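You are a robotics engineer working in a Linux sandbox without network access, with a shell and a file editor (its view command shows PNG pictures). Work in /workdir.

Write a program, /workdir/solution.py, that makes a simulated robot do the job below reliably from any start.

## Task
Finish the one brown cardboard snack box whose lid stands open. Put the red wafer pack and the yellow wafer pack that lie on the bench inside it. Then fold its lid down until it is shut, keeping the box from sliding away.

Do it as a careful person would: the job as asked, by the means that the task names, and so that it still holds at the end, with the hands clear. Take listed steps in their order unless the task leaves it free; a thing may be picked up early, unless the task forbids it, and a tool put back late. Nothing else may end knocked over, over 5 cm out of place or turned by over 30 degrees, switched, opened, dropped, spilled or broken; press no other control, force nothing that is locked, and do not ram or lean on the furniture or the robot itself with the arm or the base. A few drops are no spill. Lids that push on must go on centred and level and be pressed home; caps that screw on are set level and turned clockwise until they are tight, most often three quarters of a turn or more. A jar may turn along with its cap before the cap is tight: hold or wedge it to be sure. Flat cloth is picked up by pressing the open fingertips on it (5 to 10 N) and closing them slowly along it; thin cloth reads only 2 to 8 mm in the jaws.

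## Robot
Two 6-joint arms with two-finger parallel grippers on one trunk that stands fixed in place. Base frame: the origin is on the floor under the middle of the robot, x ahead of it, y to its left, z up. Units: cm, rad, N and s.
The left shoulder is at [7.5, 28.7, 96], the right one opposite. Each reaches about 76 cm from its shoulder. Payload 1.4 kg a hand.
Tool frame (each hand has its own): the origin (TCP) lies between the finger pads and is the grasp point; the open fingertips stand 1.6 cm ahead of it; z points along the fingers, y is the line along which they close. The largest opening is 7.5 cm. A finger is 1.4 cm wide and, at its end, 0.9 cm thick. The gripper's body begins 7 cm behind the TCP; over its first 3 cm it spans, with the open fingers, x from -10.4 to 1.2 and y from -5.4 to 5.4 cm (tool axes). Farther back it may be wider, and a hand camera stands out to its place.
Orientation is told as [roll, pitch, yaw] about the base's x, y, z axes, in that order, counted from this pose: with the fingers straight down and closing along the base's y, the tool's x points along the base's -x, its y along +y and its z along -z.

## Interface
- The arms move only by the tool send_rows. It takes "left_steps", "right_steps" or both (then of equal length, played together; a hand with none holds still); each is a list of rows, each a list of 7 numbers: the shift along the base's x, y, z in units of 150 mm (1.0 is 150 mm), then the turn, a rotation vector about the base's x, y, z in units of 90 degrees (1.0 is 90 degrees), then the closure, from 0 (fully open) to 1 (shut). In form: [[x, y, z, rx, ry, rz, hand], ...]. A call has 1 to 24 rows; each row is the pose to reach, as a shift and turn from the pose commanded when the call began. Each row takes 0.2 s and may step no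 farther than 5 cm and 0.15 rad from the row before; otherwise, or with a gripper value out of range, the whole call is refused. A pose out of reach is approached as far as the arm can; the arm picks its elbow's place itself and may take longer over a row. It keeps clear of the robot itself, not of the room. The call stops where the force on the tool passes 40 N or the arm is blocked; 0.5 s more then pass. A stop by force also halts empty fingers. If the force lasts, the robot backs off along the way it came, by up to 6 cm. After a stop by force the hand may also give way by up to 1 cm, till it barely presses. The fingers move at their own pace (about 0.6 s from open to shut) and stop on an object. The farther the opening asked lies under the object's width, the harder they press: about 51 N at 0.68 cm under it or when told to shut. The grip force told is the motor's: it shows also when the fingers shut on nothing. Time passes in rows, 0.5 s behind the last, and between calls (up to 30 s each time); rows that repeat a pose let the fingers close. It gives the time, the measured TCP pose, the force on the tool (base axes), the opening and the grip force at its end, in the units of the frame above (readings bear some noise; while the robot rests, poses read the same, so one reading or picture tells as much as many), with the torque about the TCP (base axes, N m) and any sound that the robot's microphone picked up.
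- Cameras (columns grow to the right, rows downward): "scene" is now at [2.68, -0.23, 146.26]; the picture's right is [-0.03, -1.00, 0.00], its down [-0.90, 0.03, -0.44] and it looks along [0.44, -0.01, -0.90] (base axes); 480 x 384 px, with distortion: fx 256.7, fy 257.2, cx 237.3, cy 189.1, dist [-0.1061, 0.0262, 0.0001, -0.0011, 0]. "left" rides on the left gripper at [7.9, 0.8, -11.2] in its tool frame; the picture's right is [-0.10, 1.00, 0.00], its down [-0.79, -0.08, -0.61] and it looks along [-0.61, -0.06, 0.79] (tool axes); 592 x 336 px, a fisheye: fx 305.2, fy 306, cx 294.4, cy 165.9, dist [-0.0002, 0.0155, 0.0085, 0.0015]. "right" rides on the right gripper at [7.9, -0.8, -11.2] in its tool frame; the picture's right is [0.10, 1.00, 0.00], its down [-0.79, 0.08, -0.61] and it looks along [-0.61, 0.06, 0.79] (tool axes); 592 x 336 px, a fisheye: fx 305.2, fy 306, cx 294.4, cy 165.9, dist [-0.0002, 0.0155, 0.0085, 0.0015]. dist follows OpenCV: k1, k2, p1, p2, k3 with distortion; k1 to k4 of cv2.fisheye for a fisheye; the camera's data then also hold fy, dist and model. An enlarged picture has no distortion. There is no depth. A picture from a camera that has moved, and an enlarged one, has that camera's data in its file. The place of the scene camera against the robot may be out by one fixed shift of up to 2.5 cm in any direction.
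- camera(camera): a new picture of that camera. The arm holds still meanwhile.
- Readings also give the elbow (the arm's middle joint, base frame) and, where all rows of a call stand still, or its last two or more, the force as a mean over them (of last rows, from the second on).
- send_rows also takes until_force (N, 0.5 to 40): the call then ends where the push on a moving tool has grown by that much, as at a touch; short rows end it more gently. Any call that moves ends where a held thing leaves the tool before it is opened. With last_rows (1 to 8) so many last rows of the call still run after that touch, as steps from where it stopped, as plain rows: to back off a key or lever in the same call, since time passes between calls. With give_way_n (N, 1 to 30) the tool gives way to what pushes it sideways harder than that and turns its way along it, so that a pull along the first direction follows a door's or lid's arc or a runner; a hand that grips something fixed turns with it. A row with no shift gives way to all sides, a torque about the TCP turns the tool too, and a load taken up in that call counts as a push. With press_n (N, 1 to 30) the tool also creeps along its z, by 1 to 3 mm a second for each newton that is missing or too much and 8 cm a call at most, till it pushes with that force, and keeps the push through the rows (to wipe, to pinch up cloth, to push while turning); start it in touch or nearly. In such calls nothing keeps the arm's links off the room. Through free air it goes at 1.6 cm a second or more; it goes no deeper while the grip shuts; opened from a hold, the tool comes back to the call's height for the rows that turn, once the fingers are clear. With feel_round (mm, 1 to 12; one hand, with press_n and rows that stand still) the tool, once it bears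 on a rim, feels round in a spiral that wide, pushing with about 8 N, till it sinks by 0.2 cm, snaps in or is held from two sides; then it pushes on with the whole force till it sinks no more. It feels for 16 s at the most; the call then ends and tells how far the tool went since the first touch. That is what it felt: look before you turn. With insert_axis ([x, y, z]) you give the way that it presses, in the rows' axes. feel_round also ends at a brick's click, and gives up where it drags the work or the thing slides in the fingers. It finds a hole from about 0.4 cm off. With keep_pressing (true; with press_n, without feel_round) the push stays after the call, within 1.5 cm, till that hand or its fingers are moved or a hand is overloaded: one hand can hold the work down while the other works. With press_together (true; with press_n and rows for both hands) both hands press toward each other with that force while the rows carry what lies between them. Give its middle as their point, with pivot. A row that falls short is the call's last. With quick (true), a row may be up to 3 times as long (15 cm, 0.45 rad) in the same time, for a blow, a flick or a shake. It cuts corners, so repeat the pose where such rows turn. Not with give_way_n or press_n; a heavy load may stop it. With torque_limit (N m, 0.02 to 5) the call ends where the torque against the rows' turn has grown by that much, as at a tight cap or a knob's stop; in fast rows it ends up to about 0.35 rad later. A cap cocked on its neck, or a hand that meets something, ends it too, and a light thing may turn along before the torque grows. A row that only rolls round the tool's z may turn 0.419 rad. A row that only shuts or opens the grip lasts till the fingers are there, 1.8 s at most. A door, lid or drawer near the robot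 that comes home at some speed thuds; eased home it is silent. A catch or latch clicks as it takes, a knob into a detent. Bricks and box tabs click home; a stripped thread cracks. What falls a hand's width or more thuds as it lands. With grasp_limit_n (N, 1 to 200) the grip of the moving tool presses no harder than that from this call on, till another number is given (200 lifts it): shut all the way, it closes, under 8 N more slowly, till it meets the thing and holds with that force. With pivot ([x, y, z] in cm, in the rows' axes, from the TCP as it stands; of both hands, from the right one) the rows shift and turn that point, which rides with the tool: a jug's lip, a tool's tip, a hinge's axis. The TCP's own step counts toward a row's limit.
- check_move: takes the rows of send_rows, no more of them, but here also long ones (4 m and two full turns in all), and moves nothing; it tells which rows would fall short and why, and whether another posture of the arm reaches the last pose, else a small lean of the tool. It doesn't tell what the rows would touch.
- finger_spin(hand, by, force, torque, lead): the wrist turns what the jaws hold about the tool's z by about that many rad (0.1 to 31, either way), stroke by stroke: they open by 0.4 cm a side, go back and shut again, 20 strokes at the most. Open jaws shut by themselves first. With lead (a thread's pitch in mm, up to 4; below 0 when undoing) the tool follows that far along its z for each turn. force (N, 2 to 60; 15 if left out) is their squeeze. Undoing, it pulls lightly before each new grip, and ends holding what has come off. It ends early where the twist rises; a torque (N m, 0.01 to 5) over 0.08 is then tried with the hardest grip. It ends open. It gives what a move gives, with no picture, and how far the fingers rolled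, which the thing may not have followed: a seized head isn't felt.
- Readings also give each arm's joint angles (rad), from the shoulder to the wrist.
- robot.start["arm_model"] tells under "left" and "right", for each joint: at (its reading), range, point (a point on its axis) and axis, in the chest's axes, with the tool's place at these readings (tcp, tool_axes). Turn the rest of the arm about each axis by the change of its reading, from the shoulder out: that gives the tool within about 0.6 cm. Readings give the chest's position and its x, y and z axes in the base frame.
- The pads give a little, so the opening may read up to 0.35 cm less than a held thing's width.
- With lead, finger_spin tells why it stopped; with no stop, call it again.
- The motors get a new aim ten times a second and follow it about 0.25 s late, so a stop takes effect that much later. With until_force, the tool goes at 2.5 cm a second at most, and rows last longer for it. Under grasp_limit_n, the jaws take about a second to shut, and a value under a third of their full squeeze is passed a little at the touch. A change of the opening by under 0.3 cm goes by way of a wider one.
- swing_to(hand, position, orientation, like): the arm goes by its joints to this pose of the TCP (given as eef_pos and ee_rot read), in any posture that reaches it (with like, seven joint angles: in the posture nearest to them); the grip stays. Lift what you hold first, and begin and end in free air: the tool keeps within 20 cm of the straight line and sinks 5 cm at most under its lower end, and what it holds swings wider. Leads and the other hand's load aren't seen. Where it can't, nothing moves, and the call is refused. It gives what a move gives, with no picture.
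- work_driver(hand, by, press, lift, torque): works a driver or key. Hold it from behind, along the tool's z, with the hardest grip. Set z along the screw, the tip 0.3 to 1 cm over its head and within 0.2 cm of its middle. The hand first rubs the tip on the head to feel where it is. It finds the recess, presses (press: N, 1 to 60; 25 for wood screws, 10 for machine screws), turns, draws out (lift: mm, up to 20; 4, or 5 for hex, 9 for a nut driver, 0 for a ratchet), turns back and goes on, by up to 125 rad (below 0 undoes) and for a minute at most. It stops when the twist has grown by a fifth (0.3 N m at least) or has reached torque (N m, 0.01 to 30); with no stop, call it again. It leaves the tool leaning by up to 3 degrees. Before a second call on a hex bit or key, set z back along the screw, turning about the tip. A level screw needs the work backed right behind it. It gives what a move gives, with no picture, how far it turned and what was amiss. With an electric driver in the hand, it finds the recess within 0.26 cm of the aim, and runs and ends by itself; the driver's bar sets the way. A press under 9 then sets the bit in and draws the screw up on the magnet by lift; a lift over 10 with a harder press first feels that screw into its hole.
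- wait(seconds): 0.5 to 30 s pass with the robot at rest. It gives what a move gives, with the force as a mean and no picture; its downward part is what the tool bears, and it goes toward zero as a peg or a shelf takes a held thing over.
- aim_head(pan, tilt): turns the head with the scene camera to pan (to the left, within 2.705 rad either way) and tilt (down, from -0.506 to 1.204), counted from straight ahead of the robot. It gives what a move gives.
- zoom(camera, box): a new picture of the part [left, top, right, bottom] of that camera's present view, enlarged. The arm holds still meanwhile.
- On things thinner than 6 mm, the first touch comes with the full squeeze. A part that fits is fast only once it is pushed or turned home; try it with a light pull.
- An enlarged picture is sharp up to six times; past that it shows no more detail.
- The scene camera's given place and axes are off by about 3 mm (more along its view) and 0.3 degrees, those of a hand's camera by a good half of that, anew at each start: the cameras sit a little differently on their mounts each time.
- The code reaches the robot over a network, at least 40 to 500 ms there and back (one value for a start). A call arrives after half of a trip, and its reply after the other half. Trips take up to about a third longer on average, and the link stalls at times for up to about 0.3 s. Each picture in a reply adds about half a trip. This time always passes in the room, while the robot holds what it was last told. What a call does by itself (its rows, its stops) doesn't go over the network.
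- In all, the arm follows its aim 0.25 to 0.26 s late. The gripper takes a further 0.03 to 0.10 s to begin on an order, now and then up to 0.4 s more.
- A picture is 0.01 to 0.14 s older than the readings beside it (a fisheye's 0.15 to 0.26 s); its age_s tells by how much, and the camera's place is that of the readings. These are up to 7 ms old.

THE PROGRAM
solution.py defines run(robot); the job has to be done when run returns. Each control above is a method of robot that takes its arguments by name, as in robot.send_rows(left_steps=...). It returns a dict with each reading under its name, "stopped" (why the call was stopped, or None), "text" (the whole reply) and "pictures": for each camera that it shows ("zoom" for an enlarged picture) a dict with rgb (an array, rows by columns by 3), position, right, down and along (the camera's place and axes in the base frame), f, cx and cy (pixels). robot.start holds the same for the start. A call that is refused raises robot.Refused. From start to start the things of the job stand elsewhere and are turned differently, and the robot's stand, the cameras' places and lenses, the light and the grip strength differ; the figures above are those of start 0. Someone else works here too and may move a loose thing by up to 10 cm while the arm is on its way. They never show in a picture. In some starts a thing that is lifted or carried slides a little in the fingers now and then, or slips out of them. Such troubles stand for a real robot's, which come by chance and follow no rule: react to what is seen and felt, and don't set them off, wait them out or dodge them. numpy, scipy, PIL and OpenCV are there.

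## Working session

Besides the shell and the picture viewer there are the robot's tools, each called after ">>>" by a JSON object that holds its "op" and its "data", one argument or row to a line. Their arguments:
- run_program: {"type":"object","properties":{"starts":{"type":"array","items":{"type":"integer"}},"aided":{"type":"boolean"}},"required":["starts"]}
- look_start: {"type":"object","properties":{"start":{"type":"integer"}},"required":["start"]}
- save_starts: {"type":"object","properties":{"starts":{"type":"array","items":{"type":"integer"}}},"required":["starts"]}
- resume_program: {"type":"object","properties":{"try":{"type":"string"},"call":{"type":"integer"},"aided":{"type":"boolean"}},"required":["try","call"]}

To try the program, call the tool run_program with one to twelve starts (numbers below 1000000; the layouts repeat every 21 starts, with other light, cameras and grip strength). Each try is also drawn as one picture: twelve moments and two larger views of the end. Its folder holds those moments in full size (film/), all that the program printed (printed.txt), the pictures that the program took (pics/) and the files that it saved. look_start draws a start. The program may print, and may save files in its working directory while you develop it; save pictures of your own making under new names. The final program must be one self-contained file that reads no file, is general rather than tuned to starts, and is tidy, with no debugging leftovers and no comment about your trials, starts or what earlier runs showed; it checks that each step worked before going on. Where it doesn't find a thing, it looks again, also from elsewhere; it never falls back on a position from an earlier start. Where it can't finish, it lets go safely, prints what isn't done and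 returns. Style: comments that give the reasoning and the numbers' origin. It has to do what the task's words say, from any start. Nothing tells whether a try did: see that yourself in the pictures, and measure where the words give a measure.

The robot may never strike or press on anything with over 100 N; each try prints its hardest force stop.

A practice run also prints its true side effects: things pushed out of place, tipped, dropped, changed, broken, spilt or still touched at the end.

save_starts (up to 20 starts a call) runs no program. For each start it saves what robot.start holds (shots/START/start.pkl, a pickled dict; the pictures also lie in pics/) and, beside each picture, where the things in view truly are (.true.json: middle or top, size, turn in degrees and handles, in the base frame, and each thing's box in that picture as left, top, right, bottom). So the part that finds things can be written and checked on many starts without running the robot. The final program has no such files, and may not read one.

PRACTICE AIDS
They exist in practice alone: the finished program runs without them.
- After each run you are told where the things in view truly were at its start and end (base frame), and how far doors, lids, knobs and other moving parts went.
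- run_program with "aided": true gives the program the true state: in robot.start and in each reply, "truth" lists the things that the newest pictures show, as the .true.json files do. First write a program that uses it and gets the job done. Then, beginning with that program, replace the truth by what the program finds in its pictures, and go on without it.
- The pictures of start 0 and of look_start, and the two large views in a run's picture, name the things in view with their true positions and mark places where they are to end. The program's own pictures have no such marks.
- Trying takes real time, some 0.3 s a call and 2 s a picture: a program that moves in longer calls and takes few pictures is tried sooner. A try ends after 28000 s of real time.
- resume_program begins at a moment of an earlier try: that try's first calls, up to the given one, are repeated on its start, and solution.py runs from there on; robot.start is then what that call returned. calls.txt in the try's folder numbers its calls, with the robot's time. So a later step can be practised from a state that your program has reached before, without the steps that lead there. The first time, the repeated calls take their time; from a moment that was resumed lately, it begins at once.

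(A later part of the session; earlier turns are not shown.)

View /workdir/runs/044_start235/film.png

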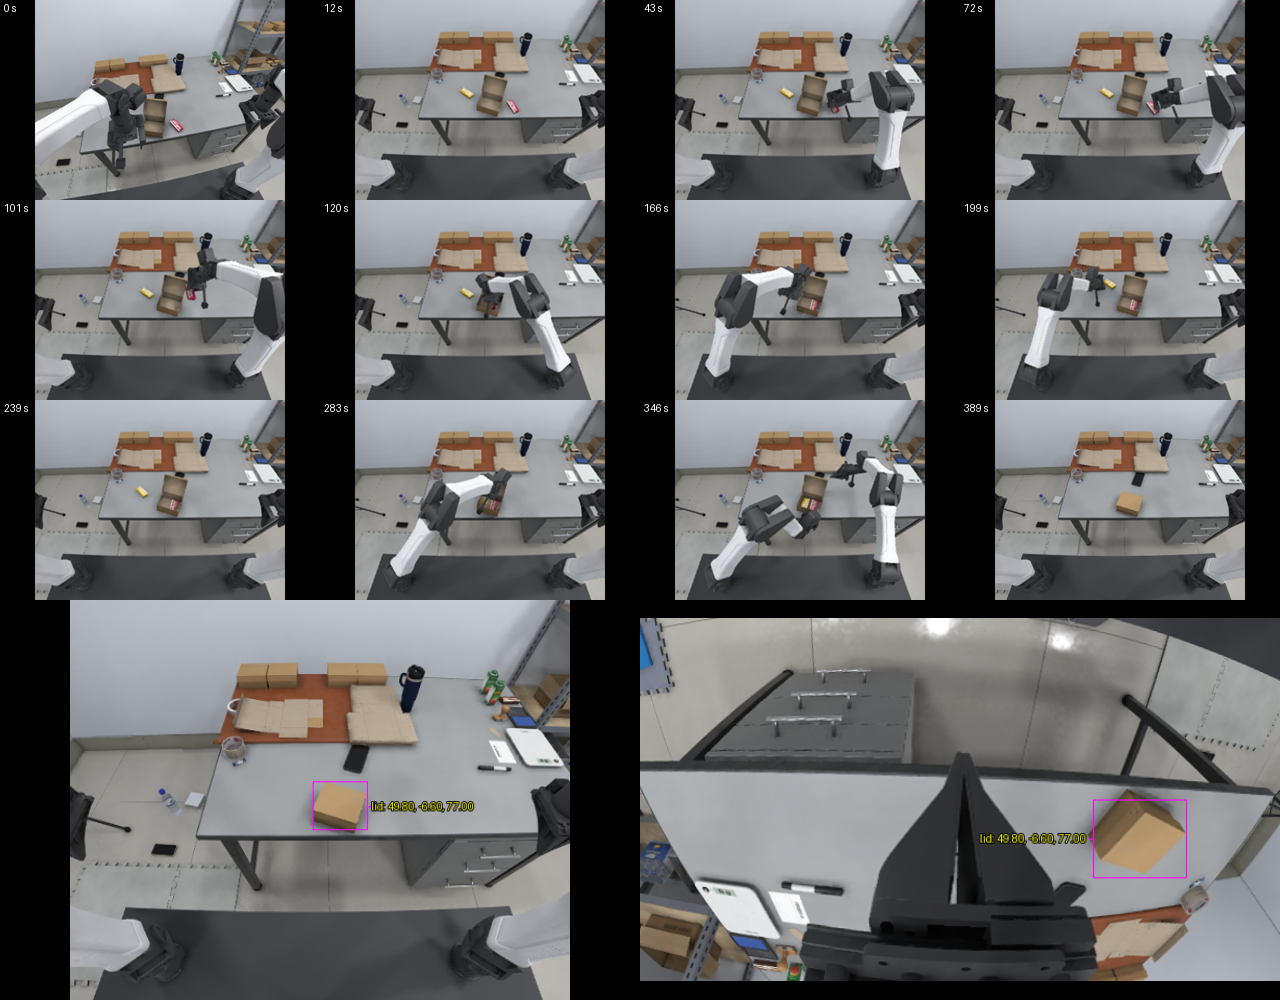

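View /workdir/runs/044_start239/film.png

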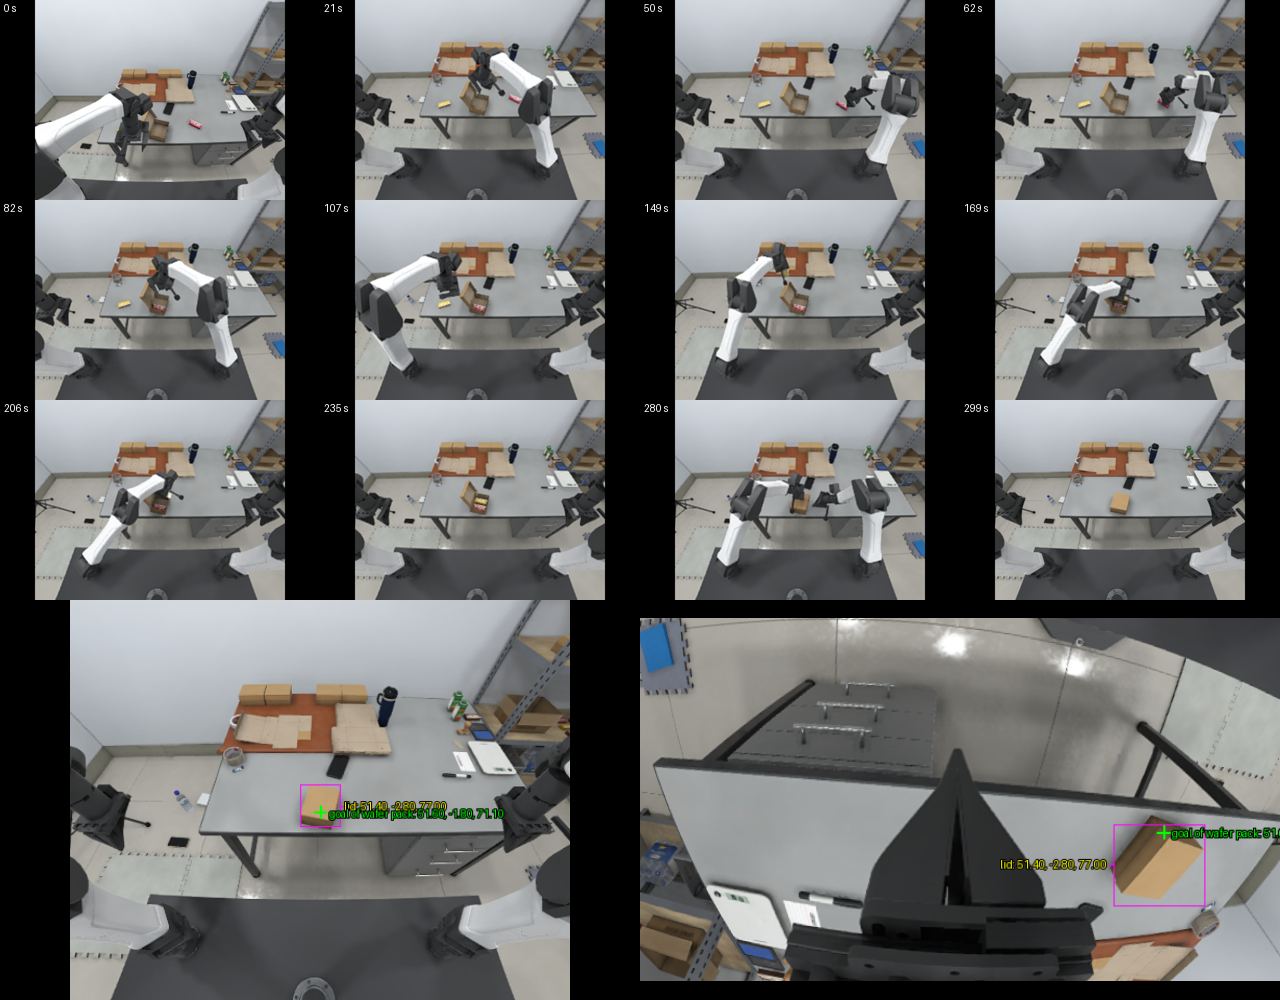

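View /workdir/runs/044_start237/film.png

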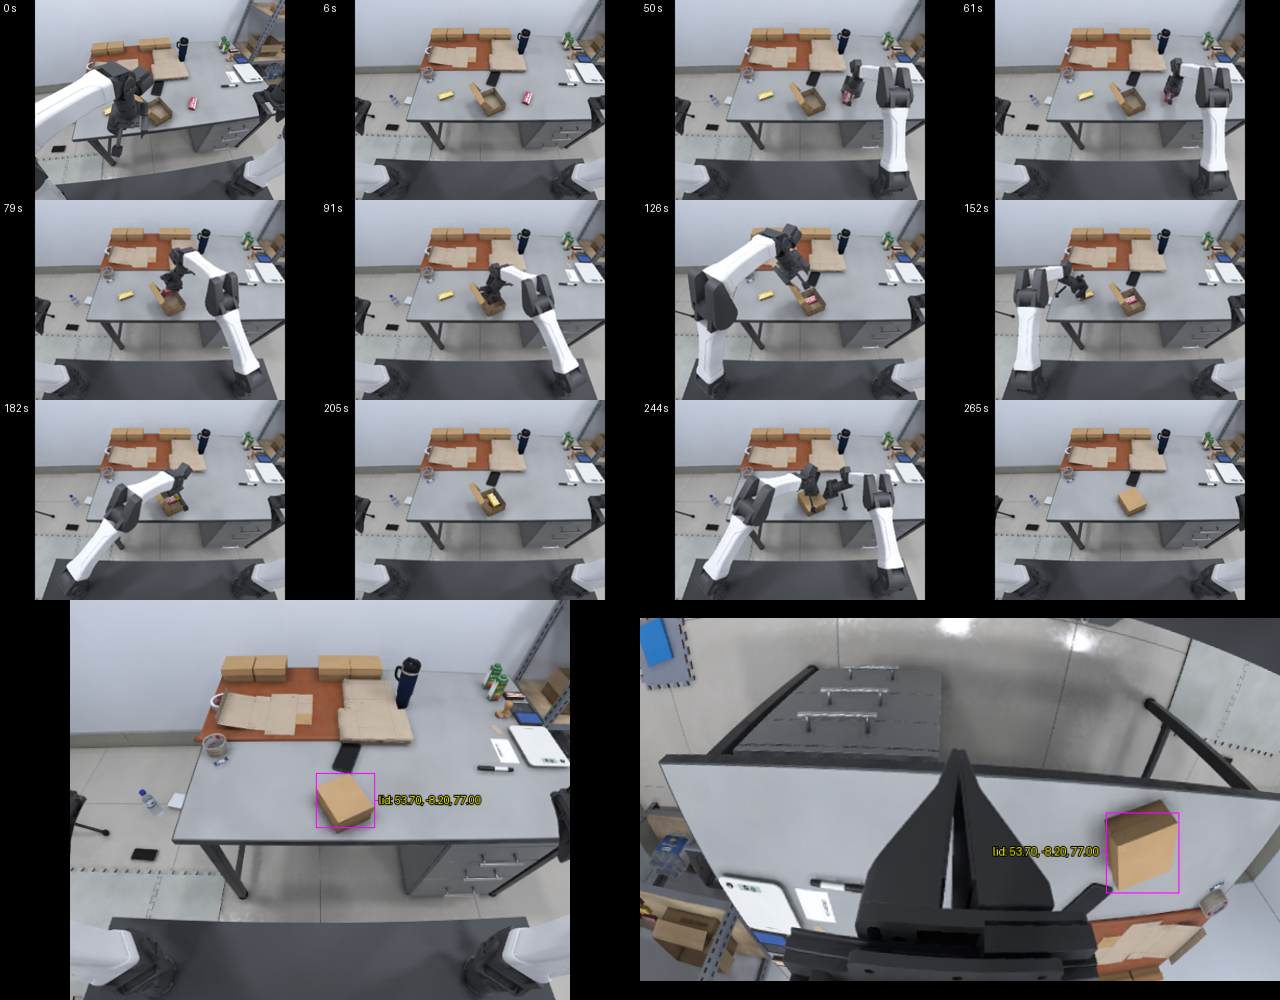

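```bash
cd /workdir; for s in 232 234 235 239; do echo "== $s"; grep -n -i -E "left the tool|thud|click|stopp|sound" runs/044_start$s/calls.txt | cut -c1-260 | head -12; done; head -5 runs/044_start239/calls.txt | cut -c1-300
```

```text
== 232
== 234
== 235
== 239
1 3.2 s send_rows
2 4.4 s aim_head
3 4.5 s camera
4 4.7 s zoom
5 5.6 s zoom
```

```bash
cd /workdir; grep -n "held up" solution.py; sed -n 50,100p runs/044_start239/calls.txt | tr '\n' ';'; echo; ls runs/044_start239/pics | grep png | tr '\n' ' '; ls runs/044_start239/film
```

```text
1508:            raise Setback(f"the {self.side} hand is held up on its way")
50 110.2 s send_rows;51 110.2 s zoom;52 110.4 s zoom;53 128.1 s send_rows;54 128.2 s zoom;55 128.9 s zoom;56 130.7 s send_rows;57 131.7 s send_rows;58 132.7 s send_rows;59 132.7 s zoom;60 134.3 s send_rows;61 134.4 s zoom;62 135.6 s send_rows;63 138.8 s send_rows;64 140.8 s send_rows;65 140.8 s zoom;66 149.1 s send_rows;67 154.5 s send_rows;68 155.3 s send_rows;69 155.3 s zoom;70 159.5 s zoom;71 161.4 s send_rows;72 162.3 s send_rows;73 163.3 s send_rows;74 164.3 s send_rows;75 167.4 s send_rows;76 168.8 s send_rows;77 170.0 s send_rows;78 171.0 s send_rows;79 173.8 s send_rows;80 173.9 s zoom;81 182.7 s send_rows;82 188.1 s send_rows;83 191.3 s send_rows;84 191.4 s zoom;85 193.1 s zoom;86 200.6 s send_rows;87 206.0 s send_rows;88 207.4 s send_rows;89 207.5 s zoom;90 207.7 s zoom;91 211.2 s send_rows;92 212.2 s send_rows;93 214.8 s send_rows;94 216.0 s send_rows;95 217.8 s send_rows;96 220.0 s send_rows;97 225.6 s send_rows;98 227.6 s send_rows;99 227.6 s zoom;100 227.8 s zoom;
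000_left.png 000_right.png 000_scene.png 003_scene.png 004_zoom.png 005_zoom.png 006_zoom.png 007_zoom.png 008_zoom.png 011_zoom.png 012_zoom.png 015_zoom.png 016_zoom.png 021_zoom.png 025_zoom.png 026_zoom.png 029_zoom.png 032_zoom.png 037_zoom.png 040_zoom.png 041_zoom.png 051_zoom.png 052_zoom.png 053_zoom.png 056_zoom.png 057_zoom.png 058_zoom.png 062_zoom.png 063_zoom.png 066_zoom.png 067_zoom.png 071_zoom.png 073_zoom.png 078_zoom.png 083_zoom.png 084_zoom.png 096_zoom.png 101_zoom.png 102_zoom.png 108_zoom.png 109_zoom.png 119_zoom.png 120_zoom.png 121_zoom.png 124_zoom.png 125_zoom.png 128_zoom.png 129_zoom.png 135_zoom.png 136_zoom.png 150_zoom.png 153_zoom.png 154_zoom.png 00_0s.png
01_21s.png
02_50s.png
03_62s.png
04_82s.png
05_107s.png
06_149s.png
07_169s.png
08_206s.png
09_235s.png
10_280s.png
11_299s.png
```

```bash
cd /workdir; wc -l src/*.py; cat src/d_job.py | sed -n 1,420p
```

```text
   231 src/a_geometry.py
   528 src/b_vision.py
   630 src/c_planning.py
   659 src/d_job.py
  2048 total


# ------------------------------------------------------------------------------- the hands

SQUEEZE = 20.0           # N: ample for 25 g, and gentle on wafers
SHUT = rad(2.5)          # the lid's edge then stands 0.5 cm high at most
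FLATTENED = rad(150)     # from here on the lid slopes too little for a pack to slide off it
ROWS_PER_CALL = 24
TRIES = 9                # for each pack and the lid; a pack takes three if it is dragged and regripped
USUAL_LEAD = Pose(0.4 * Z, np.eye(3))    # an arm rests from 1.3 cm under its command to 0.5 over it


class Setback(Exception):
    """A step has not worked; the job goes on from a new look at the bench."""


def difference(a, b):
    """The distance and the angle between two poses."""
    return np.linalg.norm(a.p - b.p), np.linalg.norm(rotvec(a.R @ b.R.T))


def near(a, b):
    """Whether two poses differ by no more than a hand's readings stray between postures."""
    distance, angle = difference(a, b)
    return distance < 1.6 and angle < 0.15


def like(pack, other):
    """A pack looks much the same turned over or end for end: the reading of it nearest to other."""
    turns = [pack.R * signs for signs in ((1, 1, 1), (-1, -1, 1), (1, -1, -1), (-1, 1, -1))]
    return Pose(pack.p, max(turns, key=lambda R: np.trace(R.T @ other.R)))


class Hand(Arm):
    """An arm that is driven and read, with its camera and what it holds."""

    def __init__(self, robot, side):
        super().__init__(side)
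        self.robot = robot
        self.note(robot.start)
        self.command = self.reading
        self.lead = Pose(0 * Z, np.eye(3))      # how far the command must lead a soft arm
        self.closure = 0.0
        self.sighted = False                    # whether shift and slack have been measured
        self.colour = self.seat = None          # the pack in the jaws and its pose there
        self.origin = None                      # where that pack lay, and the pose it was lifted to
        picture = robot.start["pictures"][side]
        self.mount = compose(invert(self.reading), camera_of(picture))
        # This window enlarges to a square that runs from the palm to 9 degrees past the tool's z.
        rows, columns = picture["rgb"].shape[:2]
        self.window = [int(0.17 * columns), 0, int(0.83 * columns), int(0.66 * rows)]

    def note(self, reply):
        angles = reply[self.side + "_ee_rot"]
        self.reading = Pose(np.array(reply[self.side + "_eef_pos"], float),
                            Rotation.from_euler("xyz", angles).as_matrix() @ DOWN)
        self.width = reply[self.side + "_width"]

    @property
    def pose(self):
        return self.from_reading(self.reading)

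    @property
    def held(self):
        return self.seat and gripped(self.seat)

    def send(self, commands, **options):
        """Play poses, told like the readings, as one row each.

        Rows count from the pose last commanded.  A stop sets that to the reading; a row that is out of
        reach leaves it as far short of the row as the reply tells.
        """
        for first in range(0, len(commands), ROWS_PER_CALL):
            part = commands[first:first + ROWS_PER_CALL]
            rows = [[*((a.p - self.command.p) / 15).tolist(),
                     *(rotvec(a.R @ self.command.R.T) / (np.pi / 2)).tolist(), self.closure] for a in part]
            reply = self.robot.send_rows(**{self.side + "_steps": rows}, **options)
            self.note(reply)
            self.command = part[-1]
            if reply["stopped"] or "out of reach" in reply["text"]:
                self.command, self.lead = self.reading, USUAL_LEAD
                short = re.search(r"row (\d+):.*short by ([\d.]+) cm", reply["text"])
                if short and not reply["stopped"]:
                    pull = part[int(short[1]) - 1].p - self.reading.p
                    gained = short_of(float(short[2]), np.linalg.norm(pull))
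                    self.command = shifted(self.reading, gained * unit(pull + 1e-9))
                raise Setback(f"the {self.side} arm was stopped ({reply['stopped'] or 'out of reach'})")

    def within_reach(self, command):
        """A row that is out of reach would end its call."""
        return arm_at(self.side, joints_for(self.side, command)[0].clip(LOWEST + 0.02, HIGHEST - 0.02))[0]

    def follow(self, poses, steps):
        """Go straight from pose to pose, so many cm and at most 0.1 rad a row, and come to rest."""
        commands = [self.command]
        for pose, step in zip(poses, np.broadcast_to(steps, len(poses))):
            start, aim = commands[-1], self.to_reading(pose)
            aim = self.within_reach(Pose(aim.p + self.lead.p, self.lead.R @ aim.R))
            shift, swing = aim.p - start.p, rotvec(aim.R @ start.R.T)
            count = 1 + int(max(np.linalg.norm(shift) / step, np.linalg.norm(swing) / 0.1))
            commands += [self.within_reach(Pose(start.p + t * shift, rot(t * swing) @ start.R))
                         for t in np.arange(1, count + 1) / count]
        self.send(commands[1:] + commands[-1:])

    def settle(self, pose, step=1.2):
        """Go to a pose, and make up for sag and friction until the reading is within 2 mm of it."""
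        self.follow([pose], step)
        for _ in range(3):
            distance, angle = difference(pose, self.pose)
            if distance < 0.2 and angle < 0.025 or distance > 3:
                break
            # A lead of 2 cm presses with 12 N; what needs more is in the way.
            lead = self.lead.p + 0.8 * (pose.p - self.pose.p)
            self.lead = Pose(lead / max(1, np.linalg.norm(lead) / 2),
                             rot(0.6 * rotvec(pose.R @ self.pose.R.T).clip(-0.05, 0.05)) @ self.lead.R)
            self.follow([pose], step)
        if difference(pose, self.pose)[0] > 1.2:
            self.lead, self.sighted = USUAL_LEAD, False
            raise Setback(f"the {self.side} hand is held up on its way")

    def sweep(self, postures):
        """Turn the joints evenly from posture to posture, more slowly with a load."""
        step, poses = 3.2 if self.held is None else 2.4, []
        for a, b in zip(postures, postures[1:]):
            fine = self.tool(np.linspace(a, b, 9))
            length = np.linalg.norm(np.diff(fine.p, axis=0), axis=1).sum()
            count = int(np.ceil(max(length / step, np.abs(b - a).max() / 0.09) - 0.01))
            if count:
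                way = self.tool(np.linspace(a, b, count + 1)[1:])
                poses += [take(way, k) for k in (*range(count), -1)]     # a pause keeps the corner
        self.lead = USUAL_LEAD
        if poses:
            self.follow(poses, 4.5)

    def open_to(self, width):
        self.closure = float(np.clip(1 - width / FULL_OPENING, 0, 1))

    def work_jaws(self, width):
        """Under a limit the jaws take a second; the rows last longer than that."""
        self.open_to(width)
        self.send([self.command] * 6, grasp_limit_n=SQUEEZE)

    def holds(self):
        """The pads give 0.35 cm; shut on nothing, they read next to nothing."""
        return self.held is not None and abs(self.width - 2 * self.held.half[1]) < 0.7

    def look(self):
        """A view from the hand's camera, less the hand itself.  The picture also renews the reading."""
        picture = self.robot.zoom(camera=self.side, box=self.window)["pictures"]["zoom"]
        self.reading = compose(camera_of(picture), invert(self.mount))
        return View(picture, compose(self.pose, self.mount)).without(hand_solids(self.pose, self.width))

    def align(self, seen, known):
        """Take it for an error of the readings that a thing, known to be here, is seen there.

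        The turn is laid to the three wrist joints, so that it carries over to other postures.
        """
        true = compose(compose(known, invert(seen)), self.pose)
        turned = Pose(self.reading.p + (self.reading.R - true.R) @ WRIST, true.R)
        change = joints_for(self.side, turned)[0] - joints_for(self.side, self.reading)[0]
        self.slack = np.array([0, 0, 0, change[1:4].sum(), *change[4:]])
        self.shift = true.p - self.bent(self.reading, self.slack).p

    def parking(self):
        """Beside the trunk and higher than anything on the bench, out of the head camera's way."""
        return self.from_reading(Pose(BASE * [1, SIDE[self.side], 1] + [17, 16 * SIDE[self.side], 4], DOWN))


# --------------------------------------------------------------------------------- the job


class Job:
    def __init__(self, robot):
        self.robot = robot
        self.hands = [Hand(robot, side) for side in SIDE]
        self.room = self.surface = None
        self.overview = None     # the head camera's whole picture, by which enlargements are aimed
        self.stowed = {}         # packs that a hand has seen in the box, in the box's frame
        self.tries = Counter()

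    def other(self, hand):
        return self.hands[hand is self.hands[0]]

    # ---- seeing with the head

    def aim_head(self, pan, tilt):
        self.robot.aim_head(pan=pan, tilt=tilt)
        self.overview = self.robot.camera(camera="scene")["pictures"]["scene"]

    def behind_arms(self, view, hands):
        """The view less the arms, drawn 1.5 cm thicker than they are, and their loads."""
        angles = rad(np.arange(0, 360, 30))
        circle = np.column_stack([np.cos(angles), np.sin(angles)]) @ view.camera.R[:, :2].T
        solids = [centre + (radius + 1.5) * circle
                  for hand in hands for centre, radius in zip(*hand.outline(hand.pose, hand.width))
                  if to_local(view.camera, centre)[2] > radius]
        solids += [to_world(compose(hand.pose, hand.held.pose), corners(hand.held.half + 0.7))
                   for hand in hands if hand.held]
        return view.without(solids)

    def head_view(self, points):
        """An enlargement that holds the points; it gains nothing past six times."""
        whole = View(self.overview, camera_of(self.overview))
        size, pixels = np.array(whole.free.shape[::-1]), whole.project(points)
        half = size / 2 * np.clip(1.1 * (np.ptp(pixels, axis=0) / size).max(), 1 / 6, 1)
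        middle = np.clip((pixels.min(0) + pixels.max(0)) / 2, half, size - half)
        window = [int(value) for value in (*(middle - half), *(middle + half))]
        picture = self.robot.zoom(camera="scene", box=window)["pictures"]["zoom"]
        return self.behind_arms(View(picture, camera_of(picture)), self.hands)

    def bench_view(self):
        bench = self.room.bench if self.room else BENCH_GUESS
        return self.head_view(np.column_stack(grid(*zip(WORK_LOW, WORK_HIGH), (bench, bench + 10))))

    def box_view(self, box):
        """Takes in the lid both as it is thought to stand and fully open."""
        points = np.concatenate([box_shape(angle).faces.reshape(-1, 3) for angle in (box.lid, LID_OPEN)])
        return self.head_view(to_world(box.pose, 1.1 * points))

    def measure_box(self, box):
        """The box and its lid's angle from an enlargement, if it stands within 2 cm of box."""
        view = self.box_view(box)
        spread = BOX_SPREAD if self.room is None else (3, 3, 0.05, *BOX_SPREAD[3:])
        fit = fit_nearby(view, box_shape(box.lid), box.pose, 2.0, spread)
        if fit.count < 100:
            return None
        for _ in range(2):
            fit, lid = fit_box(view, Box(fit.pose, box.lid), spread, box.pose)
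        if fit.score < GOOD_FIT:
            return None
        place = np.append(fit.pose.p[:2], self.room.bench if self.room else fit.pose.p[2])
        return Box(Pose(place, turn(Z, yaw_of(fit.pose.R))), lid)

    def find_box(self):
        """Look for the box where it was, then on the whole bench.  Tells whether it was found."""
        box = self.room and self.measure_box(self.room.box)
        if not box:
            view = self.bench_view()
            tries = ([(lid, self.room.bench) for lid in (self.room.box.lid, LID_OPEN, rad(90))] if self.room
                     else [(LID_OPEN, BENCH_GUESS + more) for more in (0, -7, 7)])
            for lid, bench in dict.fromkeys(tries):
                guess = search_box(view, lid, bench)
                box = guess and self.measure_box(Box(guess.pose, lid))
                if box:
                    break
        if box:
            self.room = Room(box, self.room.packs if self.room else {})
            for colour, pack in self.stowed.items():
                self.room = self.room.having(colour, compose(box.pose, pack))
        return bool(box)

    def watch_box(self):
        """Make sure, as far as the arms let the head see it, that box and lid have not been moved."""
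        box = self.room.box
        fit, lid = fit_box(self.box_view(box), box, (1, 1, 0.05, *BOX_SPREAD[3:]), box.pose)
        distance, angle = difference(fit.pose, box.pose)
        # A poor fit may also come from an arm's shadow, which must not hold up the job time and again.
        lost = fit.score < GOOD_FIT - 0.05 and self.tries["lost"] < 2
        if fit.count > 120 and (lost or distance > 0.8 or angle > 0.08):
            self.tries["lost"] += lost
            raise Setback("the box is not where it was")
        if abs(lid - box.lid) > rad(6):
            raise Setback("the lid is not where it was")

    def survey(self):
        """Clear the view and find the box and the packs anew."""
        if self.room and any(difference(hand.pose, hand.parking())[0] > 5 for hand in self.hands):
            self.find_box()                             # the way out has to go round it
        for hand in self.hands:
            if not hand.holds():
                hand.colour = hand.seat = None
            self.park(hand)
        # The head moves the camera a little as it turns, and so shows the bench from elsewhere.
        for pan, tilt in ((0.0, 0.95), (0.3, 0.8), (-0.3, 1.1)):
            if pan or not self.overview or abs(self.overview["along"][1]) > 0.1:
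                self.aim_head(pan, tilt)
            if self.find_box():
                return self.find_packs()
        self.withdraw()                                 # an arm with a load may be hiding it
        raise Setback("the box cannot be found")

    def seek_pack(self, colour, views, least):
        """The best fit, of at least some score, in enlargements of where the views show the colour."""
        fits = [find_pack(self.head_view(middle + corners(np.array([7, 7, 2]))), colour, self.room.box)
                for view in views for _, middle in blobs_on_bench(view, colour, self.room.bench)]
        return max((fit for fit in fits if fit and fit.score > least), key=lambda fit: fit.score, default=None)

    def find_packs(self):
        """A pack that a hand has seen in the box counts as in it until the head sees it outside."""
        box, view, packs = self.room.box, self.bench_view(), {}
        around = view.without([to_world(box.pose, 1.1 * box_shape(0).faces.reshape(-1, 3))])
        for colour in sorted(set(COLOURS) - {hand.colour for hand in self.hands}):
            stowed = colour in self.stowed
            fit = self.seek_pack(colour, [around if stowed else view], CLEAR_PACK if stowed else LIKELY_PACK)
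            if not fit and not stowed:
                # Face down, a pack shows too little of its colour for a view of the whole bench.
                tiles = work_places(24, self.room.bench) + [12, 12, 0]
                views = [self.head_view(tile + corners(np.array([13, 13, 2]))) for tile in tiles]
                fit = self.seek_pack(colour, views, CLEAR_PACK)
            if fit and not (stowed and self.room.over_floor(fit.pose)):
                packs[colour] = fit.pose
                self.stowed.pop(colour, None)
            elif stowed:
                packs[colour] = compose(box.pose, self.stowed[colour])
        self.room = Room(box, packs)
        if not any(hand.held for hand in self.hands):   # an arm with a load hides much of the bench
            self.surface = Surface(view, box, packs.values())

    # ---- moving about, and seeing with the hands

    def travel(self, hand, goal, margin=3.0):
        other = self.other(hand)
        width = max(hand.width, FULL_OPENING * (1 - hand.closure))
        way = route(hand, self.room, self.surface, goal, width, hand.held,
                    other.outline(other.pose, other.width), margin if hand.sighted else margin + 3)
        if way is None:
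            raise Setback(f"the {hand.side} arm has no free way")
        hand.sweep(way)

    def park(self, hand):
        """Take the hand out of the head camera's way.  With a load it stays low over the bench."""
        goal = hand.parking()
        if hand.held:
            places = [shifted(hand.origin[1], up * Z) for up in (0, 6, 12, 18)]
            goal = max(places, key=lambda pose: min(hand.clearance(self.room, pose, hand.width, hand.held), 2.5))
        if difference(hand.pose, goal)[0] > 3:
            if self.room:
                self.travel(hand, goal, 4.0)
            else:                                       # the hands begin well above the bench
                hand.follow([goal], 3.2)
        # Parked and empty, a hand rests within 0.6 cm and 0.02 rad of its command; if it seems not to, the
        # record of the command has gone astray.
        distance, angle = difference(hand.command, hand.reading)
        if not hand.held and (distance > 0.9 or angle > 0.04):
            hand.command = hand.reading

    def sight_box(self, hand, view):
        """Measure the errors of the hand's readings against the box.  Tells whether that worked.

        At first they add up the head camera's 2.5 cm and the hand's 2 cm and 6 degrees; later only
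        what a change of posture does to them.
        """
        span, shift, twist = (2.0, 0.5, 0.02) if hand.sighted else (6.5, 2.5, 0.07)
        box, view = self.room.box, self.behind_arms(view, [self.other(hand)])
        if hand.seat:
            view = view.without([to_world(compose(hand.pose, hand.seat), corners(PACK + 0.2))])
        fit = fit_nearby(view, box_shape(box.lid), box.pose, span, (shift,) * 3 + (twist,) * 3, hand.pose.p)
        if fit.count < 60:                              # too little is in sight to tell either way
            return False
        # From close by the card's thickness blurs the fit; one that bears out the last may be poorer.
        hand.sighted = fit.score > GOOD_FIT - 0.08 * (hand.sighted and near(fit.pose, box.pose))
        if hand.sighted:
            hand.align(fit.pose, box.pose)
        return hand.sighted

    def visit_box(self, hand, colour=None):
        """Look at the box from above, from up to three places, until it is measured and, if a colour
        is named, that pack is seen in it or clearly seen elsewhere.  Returns the pack's best fit."""
        hand.open_to(FULL_OPENING)
        fits, seen = [], False
        for pose in box_looks(hand, self.room, 3.5 if hand.sighted else 6.5):
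            self.travel(hand, pose)
            view = hand.look()
            self.watch_box()
            if not (hand.sighted and self.sight_box(hand, view) or self.sight_box(hand, view)):
                continue
            seen, view.camera = True, compose(hand.pose, hand.mount)
            # In the box a pack may lie on the other.
            fit = colour and find_pack(view, colour, self.room.box, (0, 2 * PACK[2]), 0.4, 0.03,
                                       places=self.room.without(colour).free_floor())
            fits += [fit] if fit else []
            if not colour or fit and fit.score > (0.75 if self.room.in_box(fit.pose) else SURE_PACK):
                break
        if not seen:
            raise Setback(f"the {hand.side} hand does not see the box")
        return max(fits, key=lambda fit: fit.score + 0.1 * self.room.in_box(fit.pose), default=None)

    def planned(self, make, hands_of):
        """Make a plan.  The errors of a hand's readings shift its reach by centimetres, so a hand that
        the plan needs, or that may yet make one possible, first measures them and the plan is made anew."""
        while True:
            plan = make()
            hand = next((h for h in self.hands if not h.sighted and (not plan or h in hands_of(plan))), None)
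            if not hand:
                return plan
            self.park(self.other(hand))
            self.visit_box(hand)

    def look_for(self, hand, colour):
        """Look into and round the box for a pack.  Tells whether it was found."""
        fit = self.visit_box(hand, colour)
        if fit:
            self.room = self.room.having(colour, fit.pose)
            if self.room.in_box(fit.pose):
                self.stowed[colour] = compose(invert(self.room.box.pose), fit.pose)
        return bool(fit)

    def sight_pack(self, hand, colour):
        """Measure the pack with the hand's camera, and note its place.  Behind the lid the last sight must do."""
        known, box, view = self.room.packs[colour], self.room.box, hand.look()
        fit = find_pack(view, colour, box, self.room.height(known) + np.array([0, -0.8, 0.8]), 0.7, 0.025, known)
        known = like(known, fit.pose) if fit else known
        if not fit or fit.score < CLEAR_PACK and not near(fit.pose, known):
            lid = to_world(box.pose, lid_faces(box.lid))
            if hidden(view.camera.p, to_world(known, PACK_PATCHES[0]), lid).mean() > 0.4:
                return
            raise Setback(f"the {colour} pack is not where it was")
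        # A slight tilt is more likely the hand's error than the pack's.
        swing = rotvec(fit.pose.R @ known.R.T)
        level = np.hypot(*swing[:2]) < 0.12
        self.room = self.room.having(colour, Pose(fit.pose.p, turn(Z, swing[2]) @ known.R) if level else fit.pose)

    def sight_load(self, hand, view):
        """Make sure that the pack is still held, and measure how it sits between the jaws."""
        if not hand.holds():
            raise Setback(f"the {hand.colour} pack has slipped out")
        view = copy.copy(view)
        view.camera = hand.mount
        fit = find_held(view, hand.colour, hand.seat)
        if fit:
```

```bash
cd /workdir; sed -n 420,659p src/d_job.py; python3 - <<'E'
from PIL import Image
d='runs/044_start239/'
ims=[Image.open(d+p).convert('RGB') for p in ('pics/083_zoom.png','pics/084_zoom.png','film/07_169s.png','pics/096_zoom.png','pics/101_zoom.png','pics/108_zoom.png')]
W=Image.new('RGB',(1500,900))
for k,i in enumerate(ims):
    if k==2:
        w,h=i.size; i=i.crop((int(.35*w),int(.3*h),int(.7*w),int(.65*h)))
    i.thumbnail((500,450)) if k!=2 else None
    if k==2: i=i.resize((500,400))
    W.paste(i,((k%3)*500,(k//3)*450))
W.save('dev/m239.png')
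E
```

```text
        if fit:
            hand.seat = fit.pose

    # ---- the packs

    def fetch(self, colour, grasp):
        """Grip the pack, steering by the hand's camera on the way down, and lift it.

        Returns False if the pack lies so differently that it needs a new plan.
        """
        hand, planned, pose = grasp.arm, self.room.packs[colour], grasp.pose
        self.park(self.other(hand))
        hand.open_to(GRIP_OPENING)
        self.travel(hand, backed(pose, HOVER))
        self.watch_box()
        try:
            for back in (3.0, 0.0, 0.0):
                self.sight_pack(hand, colour)
                pack = self.room.packs[colour]
                planned = like(planned, pack)
                followed = compose(pack, compose(invert(planned), grasp.pose))
                if not near(pack, planned) or hand.reach(followed) < min(1.0, hand.reach(grasp.pose) - 0.3):
                    return False
                pose = followed
                hand.settle(backed(pose, back))
            hand.work_jaws(0)
            hand.seat = seat_after(hand.pose, pack)
            if not hand.holds():
                hand.seat = None
                hand.work_jaws(GRIP_OPENING)
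                raise Setback(f"the grip on the {colour} pack has failed")
            hand.colour, hand.origin = colour, (pack, shifted(pose, grasp.lift))
            self.room = self.room.without(colour)
            hand.follow([shifted(pose, 0.8 * Z), shifted(pose, grasp.lift)], 1.0)
        finally:
            if not hand.seat:
                hand.follow([backed(pose, HOVER)], 1.5)
        self.sight_load(hand, hand.look())
        return True

    def drag(self, colour):
        """Slide a pack that no hand can grip out into the open."""
        plan = self.planned(lambda: drag_plan(self.hands, self.room, colour, self.surface),
                            lambda plan: [plan.arm])
        if not plan:
            raise Setback(f"the {colour} pack lies where no hand can get at it")
        _, hand, touch, step = plan
        self.park(self.other(hand))
        hand.open_to(0)
        self.approach(hand, over(touch))
        press = shifted(touch, -1.2 * Z)                # about 7 N, and still short of the bench
        hand.follow([touch, press, shifted(press, step), shifted(touch, step), shifted(over(touch), step)], 0.7)

    def let_go(self, hand, release):
        """Lower the pack from the entry, open the jaws a little and draw them out the same way."""
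        try:
            hand.settle(release.entry)
            try:
                hand.settle(release.pose, 1.0)
            except Setback:
                if not self.room.in_box(compose(hand.pose, hand.seat)):
                    raise
            if difference(hand.pose, release.pose)[0] > 0.5:    # the pack has come to rest early: ease off
                hand.lead = USUAL_LEAD
                hand.follow([hand.pose], 1.0)
            if not hand.holds():
                raise Setback(f"the {hand.colour} pack has slipped out")
            hand.work_jaws(2 * hand.held.half[1] + RELEASE_GAP)
            hand.colour = hand.seat = None
        finally:
            hand.follow([release.entry], 1.2)

    def put_in_box(self, hand, side_costs):
        """Returns False, with the pack still held, if the hand cannot line it up with the box."""
        colour = hand.colour
        for _ in range(4):
            release, planned = release_in_box(hand, self.room, hand.held, side_costs), hand.seat
            if not release:
                break
            self.travel(hand, release.entry)
            view = hand.look()
            self.sight_load(hand, view)
            self.watch_box()
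            self.sight_box(hand, view)
            if not hand.sighted:                        # a better view is too high up to take a load to
                break
            # The plan stands if it is still in reach and the pack has slid less than the clearance allows.
            distance, angle = difference(like(hand.seat, planned), planned)
            reach = hand.reach(stack([release.entry, release.pose])).min()
            if reach > 0.4 and distance + 0.5 * PACK[0] * angle < 0.6:
                self.let_go(hand, release)
                if not self.look_for(hand, colour):
                    raise Setback(f"the {colour} pack is not to be seen in the box")
                return True
        return False

    def put_on_bench(self, hand, spot=None):
        """Lay the pack on the spot, else where it came from, else on the nearest bare place that serves."""
        pack = hand.origin[0]
        places = sorted(self.surface.spots, key=lambda place: np.linalg.norm(place - pack.p))[:60:3]
        frames = [Pose(np.append(place[:2], self.room.bench), turn(Z, yaw_of(pack.R)))
                  for place in [pack.p] + places]
        for frame in filter(None, [spot] + frames):
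            release = best_release(hand, self.room, hand.held, frame, spot_landings(rad([0, -15, 15])), 5.0)
            if release:
                self.travel(hand, release.entry)
                return self.let_go(hand, release)
        raise Setback(f"the {hand.colour} pack cannot be put down")

    def pick_up(self, colour, side_costs):
        """Plan a grip and make it, anew if the hand finds the pack elsewhere.  Returns the plan, if any."""
        for _ in range(4):
            plan = self.planned(lambda: grip_plan(self.hands, self.room, colour, self.surface.spots, side_costs),
                                lambda plan: [plan.grasp.arm])
            if not plan or self.fetch(colour, plan.grasp):
                return plan
        raise Setback(f"the {colour} pack does not keep its place")

    def stow(self, colour):
        """One step toward having this pack in the box."""
        hand = next((hand for hand in self.hands if hand.colour == colour), None)
        if not hand and (colour not in self.room.packs or self.room.over_floor(self.room.packs[colour])):
            # The head does not see it, or only over the box's wall: the hands have to look.
            for looker in self.hands:
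                if self.look_for(looker, colour):
                    break
                self.park(looker)
            else:
                raise Setback(f"the {colour} pack cannot be found")
            if colour in self.stowed:
                return
        side_costs = costs_of_sides(self.hands, self.room, colour)
        if not hand:
            plan = self.pick_up(colour, side_costs)
            if not plan:
                return self.drag(colour)
            hand = plan.grasp.arm
            if plan.spot:
                return self.put_on_bench(hand, plan.spot)
        if not self.put_in_box(hand, side_costs):
            self.put_on_bench(hand)

    # ---- the lid

    def fold_lid(self):
        """One stroke of one hand from behind the lid, while the other stops the box from sliding.

        While a pack is still wanting, the stroke only stands the lid up again.
        """
        end = 0 if len(self.stowed) == len(COLOURS) else LID_OPEN
        plan = self.planned(lambda: stroke_plan(self.hands, self.room, end),
                            lambda plan: [plan.pusher, plan.holder])
        if not plan:
            raise Setback("no hand can get behind the lid")
        pusher, holder, box = plan.pusher, plan.holder, self.room.box
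        for hand in self.hands:
            self.park(hand)
            hand.open_to(0)
        if holder:
            self.approach(holder, before_stop(box, plan.stop))
            holder.settle(shifted(plan.stop, -0.5 * box.pose.R[:, 1]), 0.8)     # not to push the box itself
        poses, slants = push_poses(box, plan.R, plan.touch, plan.angles)
        poses = [take(poses, k) for k in range(len(plan.angles))]
        before, behind = way_behind(box, poses[0], slants[0])
        self.approach(pusher, before)
        pusher.settle(behind)
        # The last 20 degrees go slowly, to ease the lid home.
        steps = np.where(plan.angles < rad(15), 0.12, 1.0)
        pusher.follow(poses[:plan.leave + 1], steps[:plan.leave + 1])
        self.room = self.room.with_lid(plan.angles[plan.leave])
        if holder and plan.leave + 1 < len(poses):
            holder.follow([before_stop(box, plan.stop)], 1.2)
            self.park(holder)
        # Going 0.8 cm farther than the shut lid presses its crease home with about 5 N.
        press = shifted(poses[-1], -0.8 * Z * (plan.angles[-1] == 0))
        pusher.follow(poses[plan.leave + 1:] + [press], np.append(steps[plan.leave + 1:], 0.15))
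        self.room = self.room.with_lid(plan.angles[-1])
        pusher.follow(way_behind(self.room.box, poses[-1], slants[-1])[::-1], 1.0)
        if holder and plan.leave + 1 == len(poses):
            holder.follow([before_stop(box, plan.stop)], 1.2)

    def approach(self, hand, pose):
        self.travel(hand, pose)
        view = hand.look()
        self.watch_box()
        self.sight_box(hand, view)
        if not hand.sighted:
            raise Setback(f"the {hand.side} hand is not where it is thought to be")
        hand.settle(pose)

    # ---- the whole

    def undone(self):
        left = [f"the {colour} pack is not in the box" for colour in COLOURS if colour not in self.stowed]
        return left if self.room and self.room.box.lid < SHUT else left + ["the lid is not shut"]

    def next_step(self):
        """The colour of the pack to see to, the one in a hand first, or "lid" once both are in.

        A pack that has fallen into the lid weighs it down flat, and slides into the box as it is raised.
        """
        loose = [hand.colour for hand in self.hands if hand.held]
        if not loose and self.room.box.lid < FLATTENED:
            loose = [colour for colour in COLOURS if colour not in self.stowed]
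        return min(loose or ["lid"], key=lambda step: self.tries[step] // 3)

    def work(self):
        """Look, do the next step that is wanting, and look again, until none is or one is hopeless."""
        while self.tries["look"] < TRIES:
            step = "look"
            try:
                self.survey()
                step = self.next_step()
                if not self.undone() or self.tries[step] == TRIES:
                    return
                self.tries[step] += 1
                if step == "lid":
                    self.fold_lid()
                else:
                    self.stow(step)
            except (Setback, self.robot.Refused) as trouble:
                self.tries["look"] += step == "look"
                print(f"Looking again: {trouble}.")

    def withdraw(self):
        for hand in self.hands:
            try:
                if hand.holds():
                    self.put_on_bench(hand)
                self.park(hand)
            except (Setback, self.robot.Refused) as trouble:
                print(f"Could not withdraw: {trouble}.")


def run(robot):
    job = Job(robot)
    job.work()
    job.withdraw()
    undone = job.undone()
    print("Not done: " + "; ".join(undone) + "." if undone else "Both packs are in the box and its lid is shut.")
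```

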